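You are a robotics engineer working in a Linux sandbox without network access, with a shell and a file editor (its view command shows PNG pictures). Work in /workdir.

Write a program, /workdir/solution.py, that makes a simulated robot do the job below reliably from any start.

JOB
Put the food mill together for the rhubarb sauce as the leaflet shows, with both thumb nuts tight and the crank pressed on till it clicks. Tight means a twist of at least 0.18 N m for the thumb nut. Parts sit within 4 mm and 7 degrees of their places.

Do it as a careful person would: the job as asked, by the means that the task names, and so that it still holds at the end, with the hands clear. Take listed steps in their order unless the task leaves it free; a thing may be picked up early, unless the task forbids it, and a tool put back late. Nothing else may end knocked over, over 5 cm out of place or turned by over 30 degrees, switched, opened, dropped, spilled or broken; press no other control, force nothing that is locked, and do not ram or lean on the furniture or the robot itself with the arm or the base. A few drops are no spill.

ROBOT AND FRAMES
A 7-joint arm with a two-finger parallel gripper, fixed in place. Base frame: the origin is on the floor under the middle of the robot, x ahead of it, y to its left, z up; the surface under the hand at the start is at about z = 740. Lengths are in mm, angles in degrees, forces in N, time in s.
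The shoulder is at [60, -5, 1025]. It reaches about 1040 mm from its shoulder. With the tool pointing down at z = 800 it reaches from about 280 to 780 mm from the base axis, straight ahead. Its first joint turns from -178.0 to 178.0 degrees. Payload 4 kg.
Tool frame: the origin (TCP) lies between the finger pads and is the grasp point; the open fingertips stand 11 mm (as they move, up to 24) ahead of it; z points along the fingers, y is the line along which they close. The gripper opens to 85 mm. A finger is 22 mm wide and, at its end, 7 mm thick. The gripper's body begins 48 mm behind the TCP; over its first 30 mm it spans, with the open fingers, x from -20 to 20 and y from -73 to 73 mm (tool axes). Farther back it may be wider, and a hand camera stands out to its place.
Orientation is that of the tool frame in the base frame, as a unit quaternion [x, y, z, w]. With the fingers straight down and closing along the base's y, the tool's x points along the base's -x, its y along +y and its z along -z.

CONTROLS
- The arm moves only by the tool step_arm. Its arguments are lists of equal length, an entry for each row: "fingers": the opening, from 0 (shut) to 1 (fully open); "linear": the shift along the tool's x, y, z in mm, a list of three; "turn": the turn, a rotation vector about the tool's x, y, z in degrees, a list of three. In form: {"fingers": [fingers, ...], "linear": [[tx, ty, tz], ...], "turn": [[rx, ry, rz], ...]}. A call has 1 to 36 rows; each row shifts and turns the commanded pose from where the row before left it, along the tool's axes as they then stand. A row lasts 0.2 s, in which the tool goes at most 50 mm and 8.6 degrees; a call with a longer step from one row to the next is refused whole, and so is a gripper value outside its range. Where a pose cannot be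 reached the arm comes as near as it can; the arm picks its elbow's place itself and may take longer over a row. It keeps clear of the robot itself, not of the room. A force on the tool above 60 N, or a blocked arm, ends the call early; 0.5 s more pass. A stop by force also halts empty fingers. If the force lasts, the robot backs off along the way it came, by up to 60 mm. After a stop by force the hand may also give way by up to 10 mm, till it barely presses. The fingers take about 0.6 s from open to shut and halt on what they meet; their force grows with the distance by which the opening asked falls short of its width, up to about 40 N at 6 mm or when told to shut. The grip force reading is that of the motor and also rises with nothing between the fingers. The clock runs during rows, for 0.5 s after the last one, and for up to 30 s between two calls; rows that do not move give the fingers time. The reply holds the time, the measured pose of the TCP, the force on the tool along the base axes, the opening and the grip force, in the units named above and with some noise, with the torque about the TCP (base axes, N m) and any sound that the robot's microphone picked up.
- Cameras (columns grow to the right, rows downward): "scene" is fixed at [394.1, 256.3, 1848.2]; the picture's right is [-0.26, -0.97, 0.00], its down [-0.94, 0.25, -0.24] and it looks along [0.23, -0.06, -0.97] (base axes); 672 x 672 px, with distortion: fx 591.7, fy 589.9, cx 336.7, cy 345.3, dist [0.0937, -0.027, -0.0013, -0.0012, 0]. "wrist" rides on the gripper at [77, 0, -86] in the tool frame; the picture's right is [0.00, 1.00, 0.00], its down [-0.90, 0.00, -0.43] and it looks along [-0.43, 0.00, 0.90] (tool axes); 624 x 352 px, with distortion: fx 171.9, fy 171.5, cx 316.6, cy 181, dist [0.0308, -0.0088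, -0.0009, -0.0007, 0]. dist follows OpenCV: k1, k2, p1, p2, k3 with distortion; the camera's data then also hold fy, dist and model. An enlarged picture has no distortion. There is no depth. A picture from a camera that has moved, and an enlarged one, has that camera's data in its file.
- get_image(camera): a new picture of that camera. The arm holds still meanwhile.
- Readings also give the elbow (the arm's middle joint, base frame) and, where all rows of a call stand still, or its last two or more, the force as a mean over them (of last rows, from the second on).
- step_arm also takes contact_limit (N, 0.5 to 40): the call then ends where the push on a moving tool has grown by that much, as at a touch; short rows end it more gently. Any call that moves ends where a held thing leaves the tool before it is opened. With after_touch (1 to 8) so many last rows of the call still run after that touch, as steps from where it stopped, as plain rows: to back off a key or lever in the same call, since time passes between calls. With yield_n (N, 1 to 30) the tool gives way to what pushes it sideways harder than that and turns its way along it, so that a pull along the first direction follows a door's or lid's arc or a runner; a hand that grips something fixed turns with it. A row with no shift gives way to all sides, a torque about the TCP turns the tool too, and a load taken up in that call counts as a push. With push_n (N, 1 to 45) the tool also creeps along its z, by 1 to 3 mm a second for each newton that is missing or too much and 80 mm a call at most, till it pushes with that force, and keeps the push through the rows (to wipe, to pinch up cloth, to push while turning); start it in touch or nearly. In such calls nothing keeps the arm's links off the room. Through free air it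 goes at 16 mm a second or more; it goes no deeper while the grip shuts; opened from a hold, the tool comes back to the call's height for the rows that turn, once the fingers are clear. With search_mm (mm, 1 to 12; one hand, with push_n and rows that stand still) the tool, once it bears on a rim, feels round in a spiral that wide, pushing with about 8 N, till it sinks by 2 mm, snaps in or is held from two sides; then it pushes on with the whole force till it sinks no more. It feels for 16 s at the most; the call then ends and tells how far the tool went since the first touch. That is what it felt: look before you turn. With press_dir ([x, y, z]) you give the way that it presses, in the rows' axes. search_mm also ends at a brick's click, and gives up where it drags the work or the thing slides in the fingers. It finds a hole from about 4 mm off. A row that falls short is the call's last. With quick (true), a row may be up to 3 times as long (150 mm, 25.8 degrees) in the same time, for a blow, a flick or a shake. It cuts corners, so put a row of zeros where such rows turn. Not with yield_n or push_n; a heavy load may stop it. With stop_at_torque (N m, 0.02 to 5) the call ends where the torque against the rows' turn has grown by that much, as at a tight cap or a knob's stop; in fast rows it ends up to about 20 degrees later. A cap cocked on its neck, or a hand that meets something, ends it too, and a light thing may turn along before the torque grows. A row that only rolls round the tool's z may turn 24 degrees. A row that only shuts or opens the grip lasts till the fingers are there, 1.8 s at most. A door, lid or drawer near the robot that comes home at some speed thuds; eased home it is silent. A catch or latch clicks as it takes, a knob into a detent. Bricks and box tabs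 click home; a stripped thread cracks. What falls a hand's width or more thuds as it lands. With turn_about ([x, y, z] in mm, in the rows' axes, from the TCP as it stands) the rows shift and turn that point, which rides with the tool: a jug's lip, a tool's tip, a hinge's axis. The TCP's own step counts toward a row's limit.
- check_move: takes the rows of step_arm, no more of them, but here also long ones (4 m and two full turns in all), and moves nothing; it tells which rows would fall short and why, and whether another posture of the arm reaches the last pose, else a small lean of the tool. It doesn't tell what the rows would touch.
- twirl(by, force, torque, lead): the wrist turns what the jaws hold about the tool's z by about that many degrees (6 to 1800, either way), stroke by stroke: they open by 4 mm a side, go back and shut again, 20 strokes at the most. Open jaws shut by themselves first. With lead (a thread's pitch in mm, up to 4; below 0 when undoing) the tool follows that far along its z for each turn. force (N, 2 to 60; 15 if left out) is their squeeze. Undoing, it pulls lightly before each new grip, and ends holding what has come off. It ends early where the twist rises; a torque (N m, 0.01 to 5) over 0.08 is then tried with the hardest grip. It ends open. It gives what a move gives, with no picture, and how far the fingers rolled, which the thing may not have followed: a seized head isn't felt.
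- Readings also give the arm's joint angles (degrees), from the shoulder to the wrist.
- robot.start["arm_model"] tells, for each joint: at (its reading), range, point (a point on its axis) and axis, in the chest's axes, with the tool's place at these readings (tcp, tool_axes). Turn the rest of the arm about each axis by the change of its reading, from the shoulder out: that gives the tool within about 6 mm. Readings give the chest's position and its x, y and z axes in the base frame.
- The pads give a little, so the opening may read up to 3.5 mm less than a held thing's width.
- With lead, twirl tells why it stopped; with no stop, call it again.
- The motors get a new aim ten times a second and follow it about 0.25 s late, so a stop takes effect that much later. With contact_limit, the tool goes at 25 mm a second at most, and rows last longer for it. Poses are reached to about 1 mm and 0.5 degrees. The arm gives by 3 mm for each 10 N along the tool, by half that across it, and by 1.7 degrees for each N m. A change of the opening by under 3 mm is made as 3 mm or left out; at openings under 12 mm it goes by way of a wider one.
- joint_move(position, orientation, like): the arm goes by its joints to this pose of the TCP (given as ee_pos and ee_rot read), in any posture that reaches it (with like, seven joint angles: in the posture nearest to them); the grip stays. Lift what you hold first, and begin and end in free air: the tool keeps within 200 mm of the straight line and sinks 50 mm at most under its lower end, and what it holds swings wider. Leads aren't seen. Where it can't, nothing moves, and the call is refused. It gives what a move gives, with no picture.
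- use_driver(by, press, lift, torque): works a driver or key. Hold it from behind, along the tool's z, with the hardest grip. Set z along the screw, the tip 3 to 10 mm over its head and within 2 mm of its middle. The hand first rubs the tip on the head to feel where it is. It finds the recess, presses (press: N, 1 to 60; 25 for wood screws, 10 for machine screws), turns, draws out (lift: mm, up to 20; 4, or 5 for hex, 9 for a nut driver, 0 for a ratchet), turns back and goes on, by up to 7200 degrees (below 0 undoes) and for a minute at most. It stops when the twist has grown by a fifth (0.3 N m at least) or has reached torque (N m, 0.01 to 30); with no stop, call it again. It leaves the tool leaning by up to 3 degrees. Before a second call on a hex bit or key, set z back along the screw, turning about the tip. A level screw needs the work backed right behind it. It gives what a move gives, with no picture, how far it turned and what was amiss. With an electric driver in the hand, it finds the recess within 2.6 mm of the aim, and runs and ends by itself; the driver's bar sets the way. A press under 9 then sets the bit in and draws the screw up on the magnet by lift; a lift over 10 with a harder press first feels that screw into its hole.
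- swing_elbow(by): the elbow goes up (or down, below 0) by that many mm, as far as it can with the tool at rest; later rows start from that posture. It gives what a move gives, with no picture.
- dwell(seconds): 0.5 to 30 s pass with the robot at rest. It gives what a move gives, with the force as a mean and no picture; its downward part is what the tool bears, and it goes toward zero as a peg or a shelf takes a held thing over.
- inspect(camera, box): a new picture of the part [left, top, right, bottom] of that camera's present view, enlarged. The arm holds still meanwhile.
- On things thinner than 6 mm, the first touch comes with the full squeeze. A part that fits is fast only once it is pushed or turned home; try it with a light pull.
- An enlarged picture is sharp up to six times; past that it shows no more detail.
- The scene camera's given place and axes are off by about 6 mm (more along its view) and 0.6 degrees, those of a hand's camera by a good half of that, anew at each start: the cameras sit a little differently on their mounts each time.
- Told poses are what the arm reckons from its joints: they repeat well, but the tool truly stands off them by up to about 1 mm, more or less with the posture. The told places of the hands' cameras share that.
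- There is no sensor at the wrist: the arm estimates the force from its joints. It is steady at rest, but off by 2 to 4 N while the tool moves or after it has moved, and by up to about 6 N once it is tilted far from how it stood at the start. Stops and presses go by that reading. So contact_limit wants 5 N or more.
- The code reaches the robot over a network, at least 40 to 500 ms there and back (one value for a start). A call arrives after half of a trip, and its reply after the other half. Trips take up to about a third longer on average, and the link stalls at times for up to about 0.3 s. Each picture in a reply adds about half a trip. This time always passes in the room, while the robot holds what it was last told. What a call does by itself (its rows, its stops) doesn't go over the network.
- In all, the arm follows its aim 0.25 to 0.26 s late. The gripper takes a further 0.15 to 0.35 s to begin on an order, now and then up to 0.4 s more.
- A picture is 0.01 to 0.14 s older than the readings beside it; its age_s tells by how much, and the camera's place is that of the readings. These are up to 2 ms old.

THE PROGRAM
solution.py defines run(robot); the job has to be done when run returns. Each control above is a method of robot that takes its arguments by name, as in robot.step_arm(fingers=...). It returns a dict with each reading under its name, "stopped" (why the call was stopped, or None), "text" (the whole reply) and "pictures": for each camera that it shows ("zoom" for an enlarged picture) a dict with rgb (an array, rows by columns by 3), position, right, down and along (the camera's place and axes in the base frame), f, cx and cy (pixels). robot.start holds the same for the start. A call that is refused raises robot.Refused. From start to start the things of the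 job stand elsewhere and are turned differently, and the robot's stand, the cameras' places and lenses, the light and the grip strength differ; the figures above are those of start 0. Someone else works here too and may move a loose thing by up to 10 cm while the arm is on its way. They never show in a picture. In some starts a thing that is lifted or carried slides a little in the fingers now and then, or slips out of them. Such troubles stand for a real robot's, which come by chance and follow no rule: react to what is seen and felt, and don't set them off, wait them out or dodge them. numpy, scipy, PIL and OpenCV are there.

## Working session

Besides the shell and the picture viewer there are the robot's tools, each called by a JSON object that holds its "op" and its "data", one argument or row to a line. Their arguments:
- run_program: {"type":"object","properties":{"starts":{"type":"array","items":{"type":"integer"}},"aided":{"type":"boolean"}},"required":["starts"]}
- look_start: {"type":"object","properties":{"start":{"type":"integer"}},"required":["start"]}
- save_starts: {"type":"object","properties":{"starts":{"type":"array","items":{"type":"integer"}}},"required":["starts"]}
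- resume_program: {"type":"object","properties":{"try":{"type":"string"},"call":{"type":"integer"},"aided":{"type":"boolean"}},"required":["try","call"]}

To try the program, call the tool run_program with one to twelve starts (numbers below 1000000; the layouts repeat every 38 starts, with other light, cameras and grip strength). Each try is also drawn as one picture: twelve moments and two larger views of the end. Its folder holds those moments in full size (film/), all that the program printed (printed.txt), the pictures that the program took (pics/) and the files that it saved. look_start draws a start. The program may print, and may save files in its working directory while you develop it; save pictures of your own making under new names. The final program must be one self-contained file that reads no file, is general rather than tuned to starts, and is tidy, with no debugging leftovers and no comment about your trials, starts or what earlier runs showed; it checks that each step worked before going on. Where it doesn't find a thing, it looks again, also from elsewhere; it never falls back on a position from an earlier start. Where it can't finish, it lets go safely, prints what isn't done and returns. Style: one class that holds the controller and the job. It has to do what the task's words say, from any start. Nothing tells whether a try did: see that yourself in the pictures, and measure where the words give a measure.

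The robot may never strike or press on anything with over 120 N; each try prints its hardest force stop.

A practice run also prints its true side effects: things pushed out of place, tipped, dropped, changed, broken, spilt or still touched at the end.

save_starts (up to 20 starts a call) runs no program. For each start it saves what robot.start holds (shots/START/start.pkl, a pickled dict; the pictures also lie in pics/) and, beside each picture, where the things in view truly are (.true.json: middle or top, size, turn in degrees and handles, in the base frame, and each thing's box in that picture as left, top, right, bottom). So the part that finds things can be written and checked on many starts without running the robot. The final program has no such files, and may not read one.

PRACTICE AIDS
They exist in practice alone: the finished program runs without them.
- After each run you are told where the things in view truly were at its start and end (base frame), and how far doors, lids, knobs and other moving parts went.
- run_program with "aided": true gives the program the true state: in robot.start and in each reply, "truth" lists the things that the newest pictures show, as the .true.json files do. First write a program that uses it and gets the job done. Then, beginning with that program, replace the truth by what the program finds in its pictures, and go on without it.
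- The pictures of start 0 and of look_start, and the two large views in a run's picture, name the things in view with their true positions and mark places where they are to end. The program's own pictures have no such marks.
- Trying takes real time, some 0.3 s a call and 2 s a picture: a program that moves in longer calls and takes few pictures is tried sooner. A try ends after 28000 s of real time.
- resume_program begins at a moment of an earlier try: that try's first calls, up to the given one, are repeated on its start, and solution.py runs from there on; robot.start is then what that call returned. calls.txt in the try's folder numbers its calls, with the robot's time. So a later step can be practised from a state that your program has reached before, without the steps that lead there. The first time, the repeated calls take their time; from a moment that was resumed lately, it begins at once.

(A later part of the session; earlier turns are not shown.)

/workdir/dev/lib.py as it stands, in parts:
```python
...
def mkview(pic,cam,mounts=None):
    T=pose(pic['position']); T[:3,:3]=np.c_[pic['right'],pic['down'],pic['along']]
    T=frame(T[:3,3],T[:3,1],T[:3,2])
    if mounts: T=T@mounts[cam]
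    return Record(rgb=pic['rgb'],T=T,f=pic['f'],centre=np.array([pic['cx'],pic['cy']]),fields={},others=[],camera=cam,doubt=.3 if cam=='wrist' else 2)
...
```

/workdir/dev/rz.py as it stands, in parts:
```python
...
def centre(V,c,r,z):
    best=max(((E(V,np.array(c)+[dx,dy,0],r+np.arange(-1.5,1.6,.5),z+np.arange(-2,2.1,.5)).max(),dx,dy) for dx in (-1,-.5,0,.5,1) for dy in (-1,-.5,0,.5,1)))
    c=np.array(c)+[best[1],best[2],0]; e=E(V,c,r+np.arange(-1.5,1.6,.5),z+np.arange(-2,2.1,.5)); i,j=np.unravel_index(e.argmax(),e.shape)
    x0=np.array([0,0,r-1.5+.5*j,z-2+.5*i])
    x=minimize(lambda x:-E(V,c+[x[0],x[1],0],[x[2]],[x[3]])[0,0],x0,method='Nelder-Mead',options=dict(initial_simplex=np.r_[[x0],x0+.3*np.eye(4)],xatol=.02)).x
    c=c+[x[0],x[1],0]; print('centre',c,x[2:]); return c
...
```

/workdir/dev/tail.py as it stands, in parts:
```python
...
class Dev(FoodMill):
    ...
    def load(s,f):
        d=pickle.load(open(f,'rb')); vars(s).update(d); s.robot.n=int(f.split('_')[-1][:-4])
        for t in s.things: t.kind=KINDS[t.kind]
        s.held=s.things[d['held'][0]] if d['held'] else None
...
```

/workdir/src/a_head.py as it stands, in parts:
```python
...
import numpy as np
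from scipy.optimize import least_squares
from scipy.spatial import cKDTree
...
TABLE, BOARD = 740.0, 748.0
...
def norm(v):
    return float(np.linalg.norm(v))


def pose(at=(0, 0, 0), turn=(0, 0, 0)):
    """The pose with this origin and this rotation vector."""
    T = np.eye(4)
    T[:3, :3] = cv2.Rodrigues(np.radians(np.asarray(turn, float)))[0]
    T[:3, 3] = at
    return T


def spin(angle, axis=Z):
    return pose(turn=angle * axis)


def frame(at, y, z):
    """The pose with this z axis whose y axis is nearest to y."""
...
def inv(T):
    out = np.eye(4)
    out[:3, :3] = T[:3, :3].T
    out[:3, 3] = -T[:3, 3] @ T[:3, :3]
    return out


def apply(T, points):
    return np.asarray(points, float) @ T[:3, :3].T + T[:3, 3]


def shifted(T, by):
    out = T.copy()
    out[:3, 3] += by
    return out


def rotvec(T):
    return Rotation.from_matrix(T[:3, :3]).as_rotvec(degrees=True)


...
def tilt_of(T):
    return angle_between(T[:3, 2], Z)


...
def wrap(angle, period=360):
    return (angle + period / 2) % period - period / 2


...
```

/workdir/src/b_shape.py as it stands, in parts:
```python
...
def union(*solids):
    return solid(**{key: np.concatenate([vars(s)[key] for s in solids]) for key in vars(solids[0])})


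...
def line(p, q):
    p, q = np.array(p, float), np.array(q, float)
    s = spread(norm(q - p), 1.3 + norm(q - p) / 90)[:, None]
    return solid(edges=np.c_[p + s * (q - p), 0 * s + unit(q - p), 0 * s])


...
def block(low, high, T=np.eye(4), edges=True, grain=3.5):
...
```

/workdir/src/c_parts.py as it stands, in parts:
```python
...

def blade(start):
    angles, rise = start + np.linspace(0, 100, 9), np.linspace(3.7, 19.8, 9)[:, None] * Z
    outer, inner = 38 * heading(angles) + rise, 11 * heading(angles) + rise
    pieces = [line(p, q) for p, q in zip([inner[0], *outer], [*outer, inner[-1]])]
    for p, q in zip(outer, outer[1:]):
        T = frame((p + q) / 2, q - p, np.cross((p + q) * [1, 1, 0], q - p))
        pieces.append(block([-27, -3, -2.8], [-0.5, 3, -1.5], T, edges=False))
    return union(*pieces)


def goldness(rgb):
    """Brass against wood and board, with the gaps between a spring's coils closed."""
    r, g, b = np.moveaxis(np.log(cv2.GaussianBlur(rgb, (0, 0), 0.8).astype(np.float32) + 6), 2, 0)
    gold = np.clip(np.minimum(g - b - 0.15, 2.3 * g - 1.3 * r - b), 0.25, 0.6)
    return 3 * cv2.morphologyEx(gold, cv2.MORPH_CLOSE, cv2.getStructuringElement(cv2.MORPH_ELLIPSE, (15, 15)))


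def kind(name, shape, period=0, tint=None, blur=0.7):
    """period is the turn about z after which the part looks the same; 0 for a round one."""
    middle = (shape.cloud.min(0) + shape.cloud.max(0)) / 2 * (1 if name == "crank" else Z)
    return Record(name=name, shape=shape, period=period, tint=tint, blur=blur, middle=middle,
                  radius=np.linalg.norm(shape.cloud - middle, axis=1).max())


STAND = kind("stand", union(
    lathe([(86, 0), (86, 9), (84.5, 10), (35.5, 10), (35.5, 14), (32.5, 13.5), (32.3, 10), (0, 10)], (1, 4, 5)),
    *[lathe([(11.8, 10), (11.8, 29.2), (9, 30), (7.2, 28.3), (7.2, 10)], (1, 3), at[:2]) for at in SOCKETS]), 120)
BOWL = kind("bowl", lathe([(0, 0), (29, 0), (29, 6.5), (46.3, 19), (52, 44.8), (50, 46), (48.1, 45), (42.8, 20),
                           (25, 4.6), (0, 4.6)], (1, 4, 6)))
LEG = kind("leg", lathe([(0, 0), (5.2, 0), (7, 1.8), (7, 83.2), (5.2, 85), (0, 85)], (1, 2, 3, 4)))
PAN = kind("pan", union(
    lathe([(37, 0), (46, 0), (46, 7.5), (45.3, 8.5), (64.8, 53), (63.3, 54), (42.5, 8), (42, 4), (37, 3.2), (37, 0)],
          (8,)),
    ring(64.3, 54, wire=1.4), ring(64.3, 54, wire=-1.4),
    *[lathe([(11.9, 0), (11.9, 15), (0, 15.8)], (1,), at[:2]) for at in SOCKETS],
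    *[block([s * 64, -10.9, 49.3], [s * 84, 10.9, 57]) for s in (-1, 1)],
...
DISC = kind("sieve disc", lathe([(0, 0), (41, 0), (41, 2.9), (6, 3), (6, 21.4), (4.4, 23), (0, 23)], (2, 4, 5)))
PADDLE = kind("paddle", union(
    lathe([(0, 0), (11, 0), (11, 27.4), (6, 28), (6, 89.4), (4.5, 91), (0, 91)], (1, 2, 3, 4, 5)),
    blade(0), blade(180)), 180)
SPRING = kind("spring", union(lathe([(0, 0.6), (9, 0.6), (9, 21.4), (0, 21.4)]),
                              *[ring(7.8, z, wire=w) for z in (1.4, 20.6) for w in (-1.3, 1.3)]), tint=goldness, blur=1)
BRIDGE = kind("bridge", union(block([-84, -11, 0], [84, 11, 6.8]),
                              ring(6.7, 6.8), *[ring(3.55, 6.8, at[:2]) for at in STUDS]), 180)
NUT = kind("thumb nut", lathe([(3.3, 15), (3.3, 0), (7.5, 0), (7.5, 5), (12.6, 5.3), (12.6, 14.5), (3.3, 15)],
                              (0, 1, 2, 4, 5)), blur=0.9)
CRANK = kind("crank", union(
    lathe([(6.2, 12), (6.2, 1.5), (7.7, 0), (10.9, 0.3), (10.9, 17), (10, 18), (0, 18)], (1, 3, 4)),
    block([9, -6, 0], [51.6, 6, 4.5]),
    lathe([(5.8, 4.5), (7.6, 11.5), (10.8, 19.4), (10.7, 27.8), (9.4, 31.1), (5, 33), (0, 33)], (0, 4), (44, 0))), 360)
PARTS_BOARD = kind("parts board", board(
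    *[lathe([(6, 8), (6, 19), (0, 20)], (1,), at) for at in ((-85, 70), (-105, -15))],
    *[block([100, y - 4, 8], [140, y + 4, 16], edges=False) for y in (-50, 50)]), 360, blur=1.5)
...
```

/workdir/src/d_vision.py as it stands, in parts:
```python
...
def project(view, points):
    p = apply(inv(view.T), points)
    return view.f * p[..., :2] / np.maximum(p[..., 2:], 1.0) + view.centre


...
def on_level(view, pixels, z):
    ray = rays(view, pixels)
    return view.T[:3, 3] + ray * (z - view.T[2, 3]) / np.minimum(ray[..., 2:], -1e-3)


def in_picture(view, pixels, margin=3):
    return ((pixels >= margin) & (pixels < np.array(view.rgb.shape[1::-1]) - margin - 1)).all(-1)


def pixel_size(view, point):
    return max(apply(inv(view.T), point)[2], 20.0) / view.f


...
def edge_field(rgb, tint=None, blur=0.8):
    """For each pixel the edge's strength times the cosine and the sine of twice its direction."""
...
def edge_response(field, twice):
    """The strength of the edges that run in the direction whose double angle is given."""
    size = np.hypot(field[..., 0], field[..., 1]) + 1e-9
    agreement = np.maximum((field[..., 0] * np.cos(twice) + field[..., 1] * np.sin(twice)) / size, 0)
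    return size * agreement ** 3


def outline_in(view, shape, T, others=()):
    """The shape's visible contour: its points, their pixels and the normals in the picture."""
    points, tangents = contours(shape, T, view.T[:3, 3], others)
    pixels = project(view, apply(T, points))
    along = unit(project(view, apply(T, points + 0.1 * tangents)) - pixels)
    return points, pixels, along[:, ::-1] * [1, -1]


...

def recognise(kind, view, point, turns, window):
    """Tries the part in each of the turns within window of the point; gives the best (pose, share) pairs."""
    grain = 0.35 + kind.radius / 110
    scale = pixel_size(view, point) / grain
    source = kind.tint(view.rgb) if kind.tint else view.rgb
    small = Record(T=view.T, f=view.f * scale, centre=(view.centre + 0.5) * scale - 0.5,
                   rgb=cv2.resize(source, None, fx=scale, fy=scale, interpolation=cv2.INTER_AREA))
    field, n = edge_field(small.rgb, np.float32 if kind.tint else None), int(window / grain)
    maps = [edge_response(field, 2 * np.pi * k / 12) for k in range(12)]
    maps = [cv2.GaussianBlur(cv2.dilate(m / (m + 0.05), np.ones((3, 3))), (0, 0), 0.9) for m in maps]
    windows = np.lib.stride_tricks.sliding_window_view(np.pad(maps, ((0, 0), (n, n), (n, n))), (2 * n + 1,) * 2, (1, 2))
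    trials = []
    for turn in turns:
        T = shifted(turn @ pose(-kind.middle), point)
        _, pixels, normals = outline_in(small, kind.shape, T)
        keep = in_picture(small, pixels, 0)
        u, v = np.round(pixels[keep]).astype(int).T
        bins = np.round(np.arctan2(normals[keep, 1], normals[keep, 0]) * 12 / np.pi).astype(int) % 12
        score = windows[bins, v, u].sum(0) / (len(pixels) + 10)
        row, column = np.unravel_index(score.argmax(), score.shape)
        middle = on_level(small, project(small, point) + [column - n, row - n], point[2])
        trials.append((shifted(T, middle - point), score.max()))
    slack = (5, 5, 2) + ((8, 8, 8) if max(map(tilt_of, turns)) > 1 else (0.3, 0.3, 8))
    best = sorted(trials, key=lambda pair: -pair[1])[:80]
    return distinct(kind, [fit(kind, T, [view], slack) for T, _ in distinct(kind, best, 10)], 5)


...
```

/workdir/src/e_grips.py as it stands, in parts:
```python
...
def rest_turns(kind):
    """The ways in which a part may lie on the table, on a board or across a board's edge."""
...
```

View /workdir/t.png

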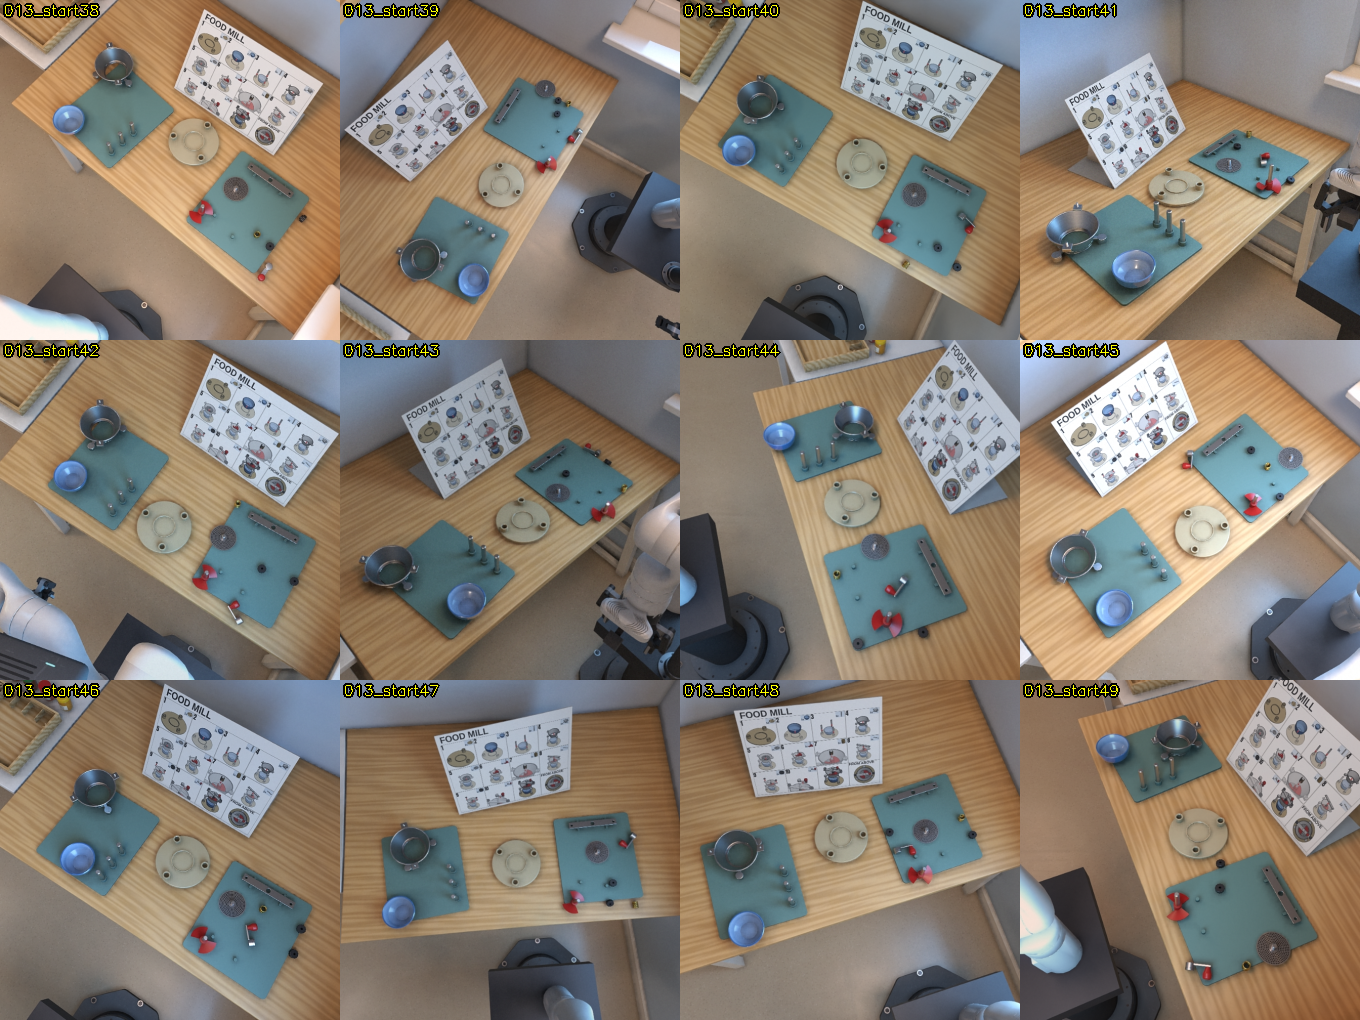

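```bash
cd /workdir && cat > src/f_find.py <<'E'


# ---------------------------------------------------------------- finding things on the table

def reproject(tiles, T, points, grain):
    """The tiles of one camera, joined as a camera in the same place with the pose T would see the points,
    at grain mm a pixel."""
    view = Record(**vars(tiles[0]) | dict(T=T, f=apply(inv(T), points)[:, 2].mean() / grain, centre=0, fields={}))
    pixels = project(view, points)
    view.centre, size = -pixels.min(0), np.ptp(pixels, axis=0).astype(int)
    view.rgb = np.full((size[1], size[0], 3), 110, np.uint8)
    for tile in tiles:
        A, B = (np.array([[v.f, 0, v.centre[0]], [0, v.f, v.centre[1]], Z]) @ v.T[:3, :3].T for v in (view, tile))
        cv2.warpPerspective(tile.rgb, A @ np.linalg.inv(B), size, view.rgb, borderMode=cv2.BORDER_TRANSPARENT)
    return view


def plan_view(tiles, low, high):
    """The table between these corners as from straight above, at about 1.2 mm a pixel."""
    view = reproject(tiles, frame(tiles[0].T[:3, 3], -X, -Z), [[*low, BOARD], [*high, BOARD]], 0.6)
    return shrunk(view, view.rgb, 0.5)


def close_view(tiles, point, radius):
    eye = tiles[0].T
    T = frame(eye[:3, 3], eye[:3, 1], point - eye[:3, 3])
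    diagonal = radius * (T[:3, 0] + T[:3, 1])
    return reproject(tiles, T, [point - diagonal, point + diagonal], 0.3 + radius / 800)
E
python - <<'E'
s=open('src/d_vision.py').read()
s=s.replace('''    scale = pixel_size(view, point) / grain
    source = kind.tint(view.rgb) if kind.tint else view.rgb
    small = Record(T=view.T, f=view.f * scale, centre=(view.centre + 0.5) * scale - 0.5,
                   rgb=cv2.resize(source, None, fx=scale, fy=scale, interpolation=cv2.INTER_AREA))
    field, n = edge_field(small.rgb, np.float32 if kind.tint else None), int(window / grain)
    maps = [edge_response(field, 2 * np.pi * k / 12) for k in range(12)]
    maps = [cv2.GaussianBlur(cv2.dilate(m / (m + 0.05), np.ones((3, 3))), (0, 0), 0.9) for m in maps]
    windows = np.lib.stride_tricks.sliding_window_view(np.pad(maps, ((0, 0), (n, n), (n, n))), (2 * n + 1,) * 2, (1, 2))
    trials = []
    for turn in turns:
        T = shifted(turn @ pose(-kind.middle), point)
        _, pixels, normals = outline_in(small, kind.shape, T)
        keep = in_picture(small, pixels, 0)
        u, v = np.round(pixels[keep]).astype(int).T
        bins = np.round(np.arctan2(normals[keep, 1], normals[keep, 0]) * 12 / np.pi).astype(int) % 12
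        score = windows[bins, v, u].sum(0) / (len(pixels) + 10)
        row, column = np.unravel_index(score.argmax(), score.shape)
        middle = on_level(small, project(small, point) + [column - n, row - n], point[2])
        trials.append((shifted(T, middle - point), score.max()))
''','''    small = shrunk(view, kind.tint(view.rgb) if kind.tint else view.rgb, pixel_size(view, point) / grain)
    trials = slide(kind, small, [shifted(turn @ pose(-kind.middle), point) for turn in turns], int(window / grain))
''')
s=s.replace('''def recognise(''','''def shrunk(view, image, scale):
    """A smaller copy of the view with this image, and maps of its edges in twelve directions."""
    image = cv2.resize(image, None, fx=scale, fy=scale, interpolation=cv2.INTER_AREA)
    field = edge_field(image, np.float32 if image.ndim == 2 else None)
    maps = (edge_response(field, np.float32(np.pi * k / 6)) for k in range(12))
    maps = [cv2.GaussianBlur(cv2.dilate(np.uint8(255 * m / (m + 0.05)), np.ones((3, 3))), (0, 0), 0.9) for m in maps]
    return Record(T=view.T, f=view.f * scale, centre=(view.centre + 0.5) * scale - 0.5, rgb=image, maps=np.array(maps))


def slide(kind, view, poses, n):
    """Slides the contour in each pose by up to n pixels over the edge maps; gives the best (pose, score) of each."""
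    windows = sliding_window_view(np.pad(view.maps, ((0, 0), (n, n), (n, n))), (2 * n + 1,) * 2, (1, 2))
    trials = []
    for T in poses:
        _, pixels, normals = outline_in(view, kind.shape, T)
        pixels, normals = (a[::len(a) // 120 + 1] for a in (pixels, normals))
        keep = in_picture(view, pixels, 0)
        u, v = np.round(pixels[keep]).astype(int).T
        bins = np.round(np.arctan2(normals[keep, 1], normals[keep, 0]) * 12 / np.pi).astype(int) % 12
        score = windows[bins, v, u].sum(0, dtype=np.uint16)
        row, column = np.unravel_index(score.argmax(), score.shape)
        point = apply(T, kind.middle)
        middle = on_level(view, project(view, point) + [column - n, row - n], point[2])
        trials.append((shifted(T, middle - point), score.max() / 255 / (len(pixels) + 8)))
    return trials


def recognise(''')
open('src/d_vision.py','w').write(s)
s=open('src/a_head.py').read()
s=s.replace("from scipy.optimize","from numpy.lib.stride_tricks import sliding_window_view\nfrom scipy.optimize")
open('src/a_head.py','w').write(s)
E
cat >> dev/lib.py <<'E'
def survey_data(f):
    d=pickle.load(open(f,'rb')); tiles=[mkview(p|dict(rgb=cv2.imdecode(p['rgb'],1)),'scene') for p in d['tiles']]
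    names={t['name'] for t in d['truth']}
    return tiles,d['truth']+[t for t in d['start']['truth'] if t['name'] not in names]
E
python - <<'E'
exec(open('dev/lib.py').read())
ims=[]
for s in (41,42,44,49):
    tiles,truth=survey_data(f'runs/013_start{s}/survey.pkl'); t=time.time()
    v=plan_view(tiles,(230,-480),(1100,750)); print(time.time()-t,v.rgb.shape,tiles[0].T[:3,3],[t for t in truth if 'leaf' in t['name']]); ims.append(cv2.resize(v.rgb,None,fx=.68,fy=.68,interpolation=cv2.INTER_AREA))
tile(ims,2,'t.png')
print(np.array([json.load(open(f))['position'] for f in glob.glob('shots/*/pics/*scene.json')]+[pickle.load(open(f,'rb'))['full']['position'] for f in glob.glob('runs/013*/survey.pkl')]).round().astype(int).tolist())
E
```

```text
0.7420644760131836 (725, 1025, 3) [-124.8  964.9 1620.2] []
0.622812032699585 (725, 1025, 3) [ 108.5   18.  2124. ] [{'name': 'food mill leaflet', 'centre': [821.0, 186.0, 873.0], 'size': [420.0, 193.0, 265.0], 'yaw': -95.0, 'tilt': 0, 'foot_top_z': [740.0, 1005.0]}]
0.5755305290222168 (725, 1025, 3) [ 392.4 -445.9 1666.4] []
0.5807559490203857 (725, 1025, 3) [ 263.  -336.3 1661.4] [{'name': 'food mill leaflet', 'centre': [817.0, 228.0, 873.0], 'size': [420.0, 193.0, 265.0], 'yaw': -83.0, 'tilt': 0, 'foot_top_z': [740.0, 1005.0]}]
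[[248, 218, 1772], [466, 26, 1820], [363, -31, 1839], [216, -164, 2128], [-34, 918, 1775], [271, 515, 2142], [240, 343, 1814], [314, 503, 2110], [286, 485, 2094], [280, 257, 1811], [408, 152, 1828], [256, -19, 1797], [394, 256, 1848], [464, 363, 1831], [278, -181, 1751], [229, 15, 2151], [391, 61, 1815], [378, -104, 1790], [229, 455, 1806], [312, 269, 1809], [298, 121, 1846], [245, -157, 2125], [-125, 965, 1620], [472, 376, 1840], [438, -40, 1805], [-80, 766, 1902], [263, -336, 1661], [108, 18, 2124], [264, 331, 2148], [459, 77, 1847], [194, 490, 2113], [392, -446, 1666]]
```

View /workdir/t.png

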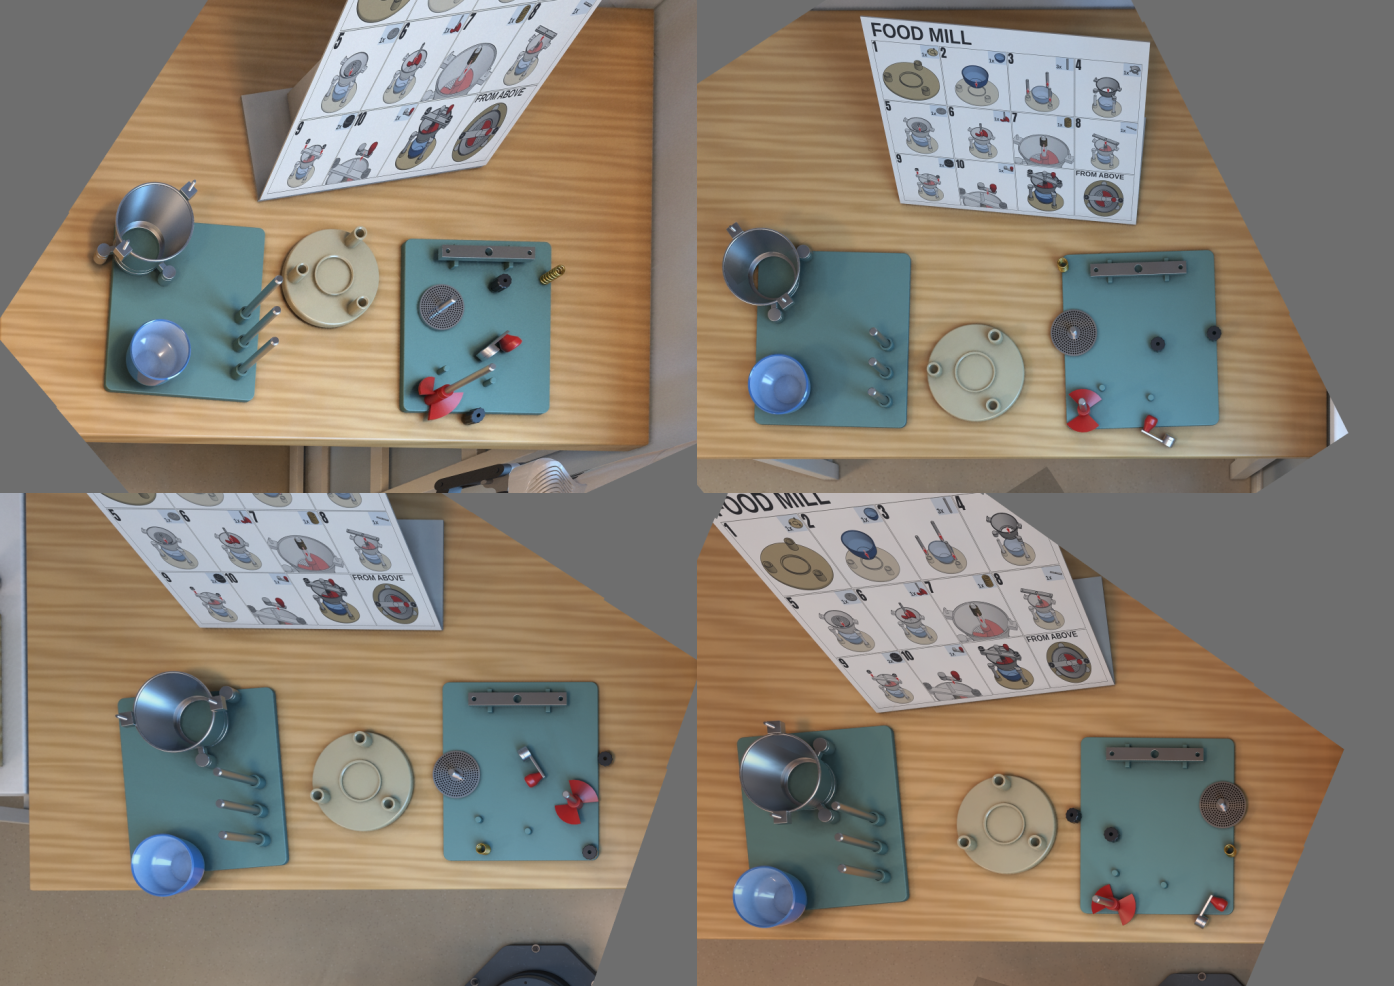

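```bash
cd /workdir && python - <<'E'
exec(open('dev/lib.py').read())
tiles,truth=survey_data(f'runs/013_start42/survey.pkl')
v=plan_view(tiles,(230,-480),(1100,750))
L=pose([821,186,740],-5*Z)
px=(np.array([[901,203],[1135,223],[861,16],[1149,42]])-[697,0]+.5)/.68-.5
print(apply(inv(L),on_level(v,px[:2],748)),apply(inv(L),on_level(v,px[2:],1005)))
a,b=on_level(v,px[:2],748); c,d=on_level(v,px[2:],1005)
w=close_view(tiles,(a+d)/2,300); H=cv2.getPerspectiveTransform(np.float32(project(w,[a,b,c,d])),np.float32([[20,650],[860,650],[20,20],[860,20]]))
im=cv2.warpPerspective(w.rgb,H,(880,670)); cv2.imwrite('t.png',im[:,:,::-1])
g=im.mean(2); print(norm(c-a))
for ax in (0,1):
    p=np.percentile(cv2.morphologyEx(g,cv2.MORPH_BLACKHAT,np.ones((7,7))),30,axis=ax); print([(i,int(p[i])) for i in range(1,len(p)-1) if p[i]>12 and p[i]>=max(p[i-1],p[i+1])])
E
```

```text
[[ -97.24  195.69    8.  ]
 [ -96.41 -218.76    8.  ]] [[  53.43  196.86  265.  ]
 [  52.28 -218.13  265.  ]]
297.91147007684793
[(34, 43), (233, 49), (236, 47), (436, 39), (438, 41), (639, 53), (642, 53), (843, 43)]
[(85, 48), (267, 35), (270, 30), (454, 21)]
```

View /workdir/t.png

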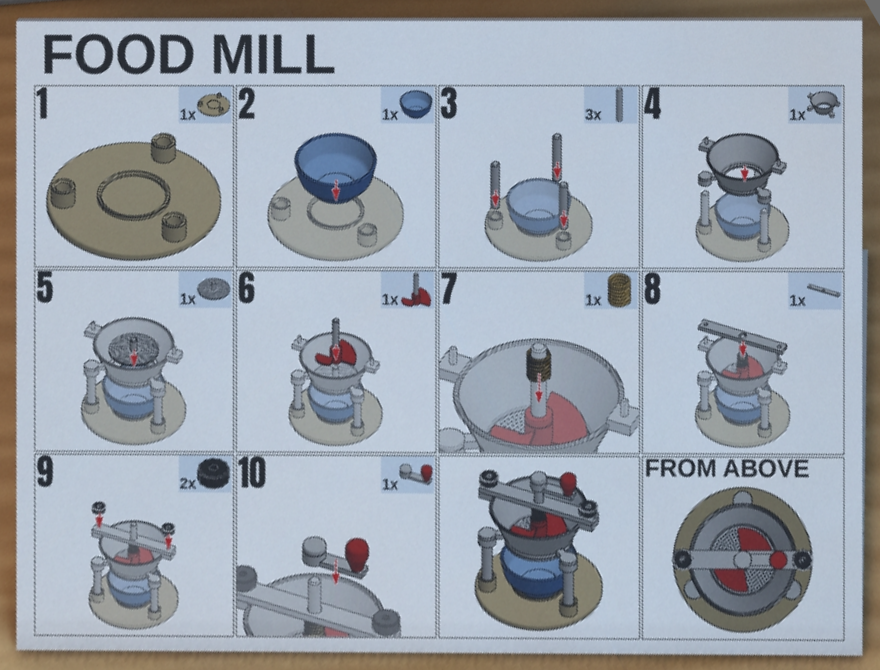

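```bash
cd /workdir && cat >> src/c_parts.py <<'E'
LEAFLET = kind("leaflet", leaflet(), 360, blur=2.5)
E
python - <<'E'
s=open('src/c_parts.py').read()
s=s.replace('''def blade(''','''def leaflet():
    face = pose(8 * Z, 30 * Y)
    rules = [[[0, y, 0], [0, y, 266]] for y in (-209, -202, -101, 0, 101, 202, 209)]
    rules += [[[0, -202, z], [0, 202, z]] for z in (0, 92.5, 180, 266, 297)]
    return union(block([1, -210, 0], [4, 210, 297], face, False, 9), *[line(*apply(face, ends)) for ends in rules])


def blade(''')
s=s.replace('''def goldness(rgb):
    """Brass against wood and board, with the gaps between a spring's coils closed."""
    r, g, b = np.moveaxis(np.log(cv2.GaussianBlur(rgb, (0, 0), 0.8).astype(np.float32) + 6), 2, 0)
    gold = np.clip(np.minimum(g - b - 0.15, 2.3 * g - 1.3 * r - b), 0.25, 0.6)
    return 3 * cv2.morphologyEx(gold, cv2.MORPH_CLOSE, cv2.getStructuringElement(cv2.MORPH_ELLIPSE, (15, 15)))
''','''def dot(size):
    return cv2.getStructuringElement(cv2.MORPH_ELLIPSE, (size, size))


def log_colours(rgb):
    return np.moveaxis(np.log(cv2.GaussianBlur(rgb, (0, 0), 0.8).astype(np.float32) + 6), 2, 0)


def goldness(rgb, gaps=15):
    """Brass against wood and board, with the gaps between a spring's coils closed."""
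    r, g, b = log_colours(rgb)
    gold = np.clip(np.minimum(g - b - 0.15, 2.3 * g - 1.3 * r - b), 0.25, 0.6) - 0.25
    return 3 * cv2.morphologyEx(gold, cv2.MORPH_CLOSE, dot(gaps))
''')
open('src/c_parts.py','w').write(s)
s=open('src/d_vision.py').read()
s=s.replace('''def slide(''','''def stencil(view, kind, T, count):
    """Up to count points of the contour: where they are, their pixels and the edge map that each belongs in."""
    points, pixels, normals = (a[::len(a) // count + 1] for a in outline_in(view, kind.shape, T))
    return apply(T, points), pixels, np.round(np.arctan2(normals[:, 1], normals[:, 0]) * 12 / np.pi).astype(int) % 12


def slide(''')
s=s.replace('''        _, pixels, normals = outline_in(view, kind.shape, T)
        pixels, normals = (a[::len(a) // 120 + 1] for a in (pixels, normals))
''','''        _, pixels, bins = stencil(view, kind, T, 160)
''').replace('''        bins = np.round(np.arctan2(normals[keep, 1], normals[keep, 0]) * 12 / np.pi).astype(int) % 12
        score = windows[bins, v, u]''','''        score = windows[bins[keep], v, u]''')
open('src/d_vision.py','w').write(s)
E
cat >> src/f_find.py <<'E'


def sweep(kind, plan, turns, level, size):
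    """Tries the thing in these turns all over the plan; gives the best (pose, score) in each square of that size."""
    steps, limit = np.arange(-size / 2, size / 2, 2.0), np.array(plan.rgb.shape[1::-1])[:, None] - 1
    maps = np.int16((plan.maps - 0.6 * plan.maps.mean(0, dtype=np.float32)) * plan.open)
    low, high = np.sort(on_level(plan, [[0, 0], limit[:, 0]], level), axis=0)[:, :2]
    trials = []
    for x, y in itertools.product(*[np.arange(a + size / 2, b + size / 2, size) for a, b in zip(low, high)]):
        for turn in turns:
            T = shifted(turn, [x, y, level])
            points, pixels, bins = stencil(plan, kind, T, 90)
            moves = (plan.f / (plan.T[2, 3] - points[:, 2]))[:, None, None] * steps
            index = np.clip(np.round(pixels[..., None] - moves), 0, limit).astype(int)
            score = sum(maps[k, v, u[-1]:u[0] + 1][:, u - u[-1]] for k, (u, v) in zip(bins, index))
            row, column = np.unravel_index(score.argmax(), score.shape)
            trials.append((shifted(T, [steps[row], steps[column], 0]), score.max() / (len(bins) + 8)))
    return trials


def blobs(kind, plan, count):
    """Where the plan has patches that look most like this small part."""
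    r, g, b = colours = log_colours(plan.rgb)
    if kind is SPRING:
        likeness = goldness(plan.rgb, 7)
    elif kind is NUT:
        oddness = np.linalg.norm(colours - log_colours(cv2.medianBlur(plan.rgb, 61)), axis=0)
        grey = np.exp(-((r - g) / 0.3) ** 2 - ((g - b) / 0.4) ** 2)
        likeness = cv2.morphologyEx(oddness * grey * plan.open, cv2.MORPH_OPEN, dot(7))
    else:
        likeness = np.clip(np.minimum(r - g, r - 2 * g + b) - 0.35, 0, 0.3)
    likeness, points = cv2.GaussianBlur(likeness * plan.open, (0, 0), 20 if kind is PADDLE else 5), []
    while len(points) < count and likeness.max() > 0.01:
        pixel = cv2.minMaxLoc(likeness)[3]
        points.append(on_level(plan, pixel, BOARD + 9))
        cv2.circle(likeness, pixel, 42 if kind is PADDLE else 18, 0, -1)
    return points


def candidates(kind, tiles, plan, count):
    """Things in the pictures that may be of this kind, the likeliest first."""
    if kind in (PADDLE, CRANK, SPRING, NUT):
        rise = 33 * Z if kind is PADDLE else 0
        leads = [(point + rise, rest_turns(kind), 10 + kind.radius / 2) for point in blobs(kind, plan, 2 * count + 1)]
    else:
        yaws = {"leaflet": range(-30, 31, 2), "parts board": range(-14, 15, 2), "bridge": range(0, 180, 4)}
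        trials = sweep(kind, plan, [spin(yaw) for yaw in yaws.get(kind.name, [0])],
                       BOARD if kind.radius < 150 else TABLE, 60 if kind is LEG else 310)
        leads = []
        for T, _ in sorted(trials, key=lambda pair: -pair[1]):
            point = apply(T, kind.middle) + {"stand": -8, "bridge": 7}.get(kind.name, 0) * Z
            if len(leads) < count + 2 and all(norm(point - lead[0]) > 20 for lead in leads):
                turns = [spin(rotvec(T)[2] + a) for a in range(-2, 3)] if kind.name in yaws else rest_turns(kind)
                leads.append((point, turns, 12))
    found = []
    for point, turns, window in leads:
        view = close_view(tiles, point, kind.radius + window + 8)
        fits = recognise(kind, view, point, turns, window)
        found.append(Record(kind=kind, T=fits[0][0], share=fits[0][1], guesses=[T for T, _ in fits], views=[view],
                            fitted=False))
        if sum(thing.share > 0.8 for thing in found) == count and kind is not NUT:
            break
    return sorted(found, key=lambda thing: -thing.share)


def strike_out(plan, thing):
    """Marks what the thing covers in the plan as accounted for."""
    pixels = np.round(project(plan, apply(thing.T, thing.kind.shape.cloud))).astype(np.int32)
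    for pixel in pixels.tolist():
        cv2.circle(plan.open, pixel, 14 if thing.kind is LEAFLET else 4, 0, -1)
E
cat > dev/findtest.py <<'E'
exec(open('/workdir/dev/lib.py').read())
for f in sys.argv[1:]:
    tiles,truth=survey_data(f); t0=time.time()
    plan=plan_view(tiles,(240,-480),(1100,750)); plan.open=np.ones(plan.rgb.shape[:2],np.uint8); out=f.split('/')[1][4:]
    for k,n in ((LEAFLET,1),(PARTS_BOARD,2),(STAND,1),(PAN,1),(BOWL,1),(DISC,1),(BRIDGE,1),(PADDLE,1),(LEG,3),(CRANK,1),(SPRING,1),(NUT,2)):
        t1=time.time(); c=candidates(k,tiles,plan,n); tr=[t for t in truth if t['name'].endswith(k.name[-5:])]
        out+=f' |{k.name[-4:]} {time.time()-t1:.0f}s'
        for i,x in enumerate(c[:n+1]):
            d=[norm((apply(x.T,k.middle)-t['centre'])[:2]) for t in tr]
            ok=k.radius>150 or min(d)<25
            dt=abs(wrap(tilt_of(x.T),180))-abs(wrap(tr[np.argmin(d)]['tilt'],180)) if ok and k.radius<150 else 0
            out+=(' ' if i<n else ' /')+f'{x.share*100:.0f}'+('!WRONG' if i<n and not ok else '')+(f'(t{dt:.0f})' if abs(dt)>12 and i<n else '')
            if i<n and k is not PARTS_BOARD: strike_out(plan,x)
    print(out,flush=True)
    cv2.imwrite(f'/tmp/plan_{out[5:7]}.png',(plan.rgb*(0.5+0.5*plan.open[...,None])).astype(np.uint8)[:,:,::-1])
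E
export OMP_NUM_THREADS=1 OPENBLAS_NUM_THREADS=1; (python dev/findtest.py runs/013_start{38,39,40,41,42,43}/survey.pkl & python dev/findtest.py runs/013_start{44,45,46,47,48,49}/survey.pkl; wait)
```

```text
start38 |flet 3s 90 |oard 2s 93 67 /39 |tand 1s 87 |pan 1s 84 |bowl 0s 85 |disc 0s 85 |idge 3s 91 |ddle 6s 94 |leg 1s 76 69 47!WRONG /43 |rank 2s 72 |ring 0s | nut 2s 87(t16) 54!WRONG /48
start44 |flet 2s 80 |oard 2s 90 55 /38 |tand 1s 86 |pan 3s 78 /16 |bowl 0s 69 /21 |disc 1s 65 /39 |idge 2s 83 |ddle 4s 92 |leg 1s 72 69 61!WRONG /28 |rank 5s 79 /79 |ring 0s 60 | nut 2s 96 88(t17) /70
start39 |flet 2s 90 |oard 2s 82 69 /42 |tand 1s 87 |pan 1s 82 |bowl 0s 98 |disc 0s 85 |idge 2s 82 |ddle 5s 88 |leg 1s 94 93 91 |rank 5s 79 /78 |ring 1s 64 /63 | nut 2s 85 83 /71
start45 |flet 2s 90 |oard 2s 80 66 /43 |tand 1s 84 |pan 1s 81 |bowl 0s 88 |disc 1s 75 /41 |idge 2s 91 |ddle 5s 83 |leg 1s 86 82 45!WRONG /32 |rank 2s 81 |ring 0s | nut 2s 88 84 /84
start40 |flet 2s 94 |oard 2s 87 67 /35 |tand 0s 88 |pan 1s 82 |bowl 0s 92 |disc 0s 90 |idge 2s 83 |ddle 5s 93 |leg 1s 79 75 75!WRONG /74 |rank 2s 83 |ring 1s 72 /69 | nut 2s 87(t13) 78!WRONG /76
start46 |flet 2s 93 |oard 2s 90 71 /38 |tand 0s 86 |pan 1s 82 |bowl 0s 87 |disc 0s 91 |idge 3s 87 |ddle 5s 94 |leg 1s 85 74!WRONG 73 /72 |rank 6s 77 /77 |ring 1s 77 /43 | nut 2s 89 87 /78
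start41 |flet 2s 94 |oard 2s 74 60 /60 |tand 1s 64 /27 |pan 2s 79 /18 |bowl 0s 48 /28 |disc 1s 59!WRONG /37 |idge 3s 62!WRONG /35 |ddle 5s 87 |leg 1s 77 76 73 /26 |rank 2s 81!WRONG |ring 1s 62!WRONG /61 | nut 2s 86!WRONG 79!WRONG /55
start47 |flet 2s 92 |oard 2s 84 65 /44 |tand 1s 87 |pan 1s 81 |bowl 0s 94 |disc 0s 88 |idge 2s 83 |ddle 5s 90 |leg 1s 89 88 79 /30 |rank 5s 76 /75 |ring 0s 64 | nut 3s 91 82 /40
start42 |flet 2s 94 |oard 2s 87 66 /45 |tand 1s 88 |pan 1s 83 |bowl 0s 88 |disc 0s 87 |idge 3s 91 |ddle 5s 94 |leg 1s 78 76 76 /35 |rank 4s 69 /67 |ring 0s 73 | nut 2s 85 84(t17) /61
start48 |flet 2s 93 |oard 2s 85 64 /38 |tand 1s 86!WRONG |pan 1s 81!WRONG |bowl 0s 98 |disc 0s 86!WRONG |idge 2s 87!WRONG |ddle 5s 92!WRONG |leg 1s 83 72 38!WRONG /22 |rank 6s 78!WRONG /78 |ring 0s | nut 2s 85!WRONG 81!WRONG /54
start43 |flet 2s 90 |oard 2s 75 63 /53 |tand 1s 66 /31 |pan 1s 81 |bowl 0s 93 |disc 1s 73 /35 |idge 2s 86 /30 |ddle 4s 86 |leg 1s 74 72 69 /41 |rank 6s 76 /76 |ring 1s 51(t61) /50 | nut 2s 87 77 /65
start49 |flet 1s 81 |oard 1s 83 68 /44 |tand 0s 86 |pan 2s 76 /15 |bowl 0s 87 |disc 0s 85 |idge 2s 85 |ddle 4s 88 |leg 1s 70 69 61!WRONG /49 |rank 4s 73 /72 |ring 0s 80(t28) | nut 1s 90 89 /53
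```

```bash
cd /workdir && python - <<'E'
exec(open('dev/lib.py').read())
ss=(38,40,41,45,46,48)
tile([cv2.resize(cv2.imread(f'/tmp/plan_{s}.png')[190:640,50:960,::-1],None,fx=.76,fy=.76,interpolation=cv2.INTER_AREA) for s in ss],2,'t.png',ss)
E
```

```text
(no output)
```

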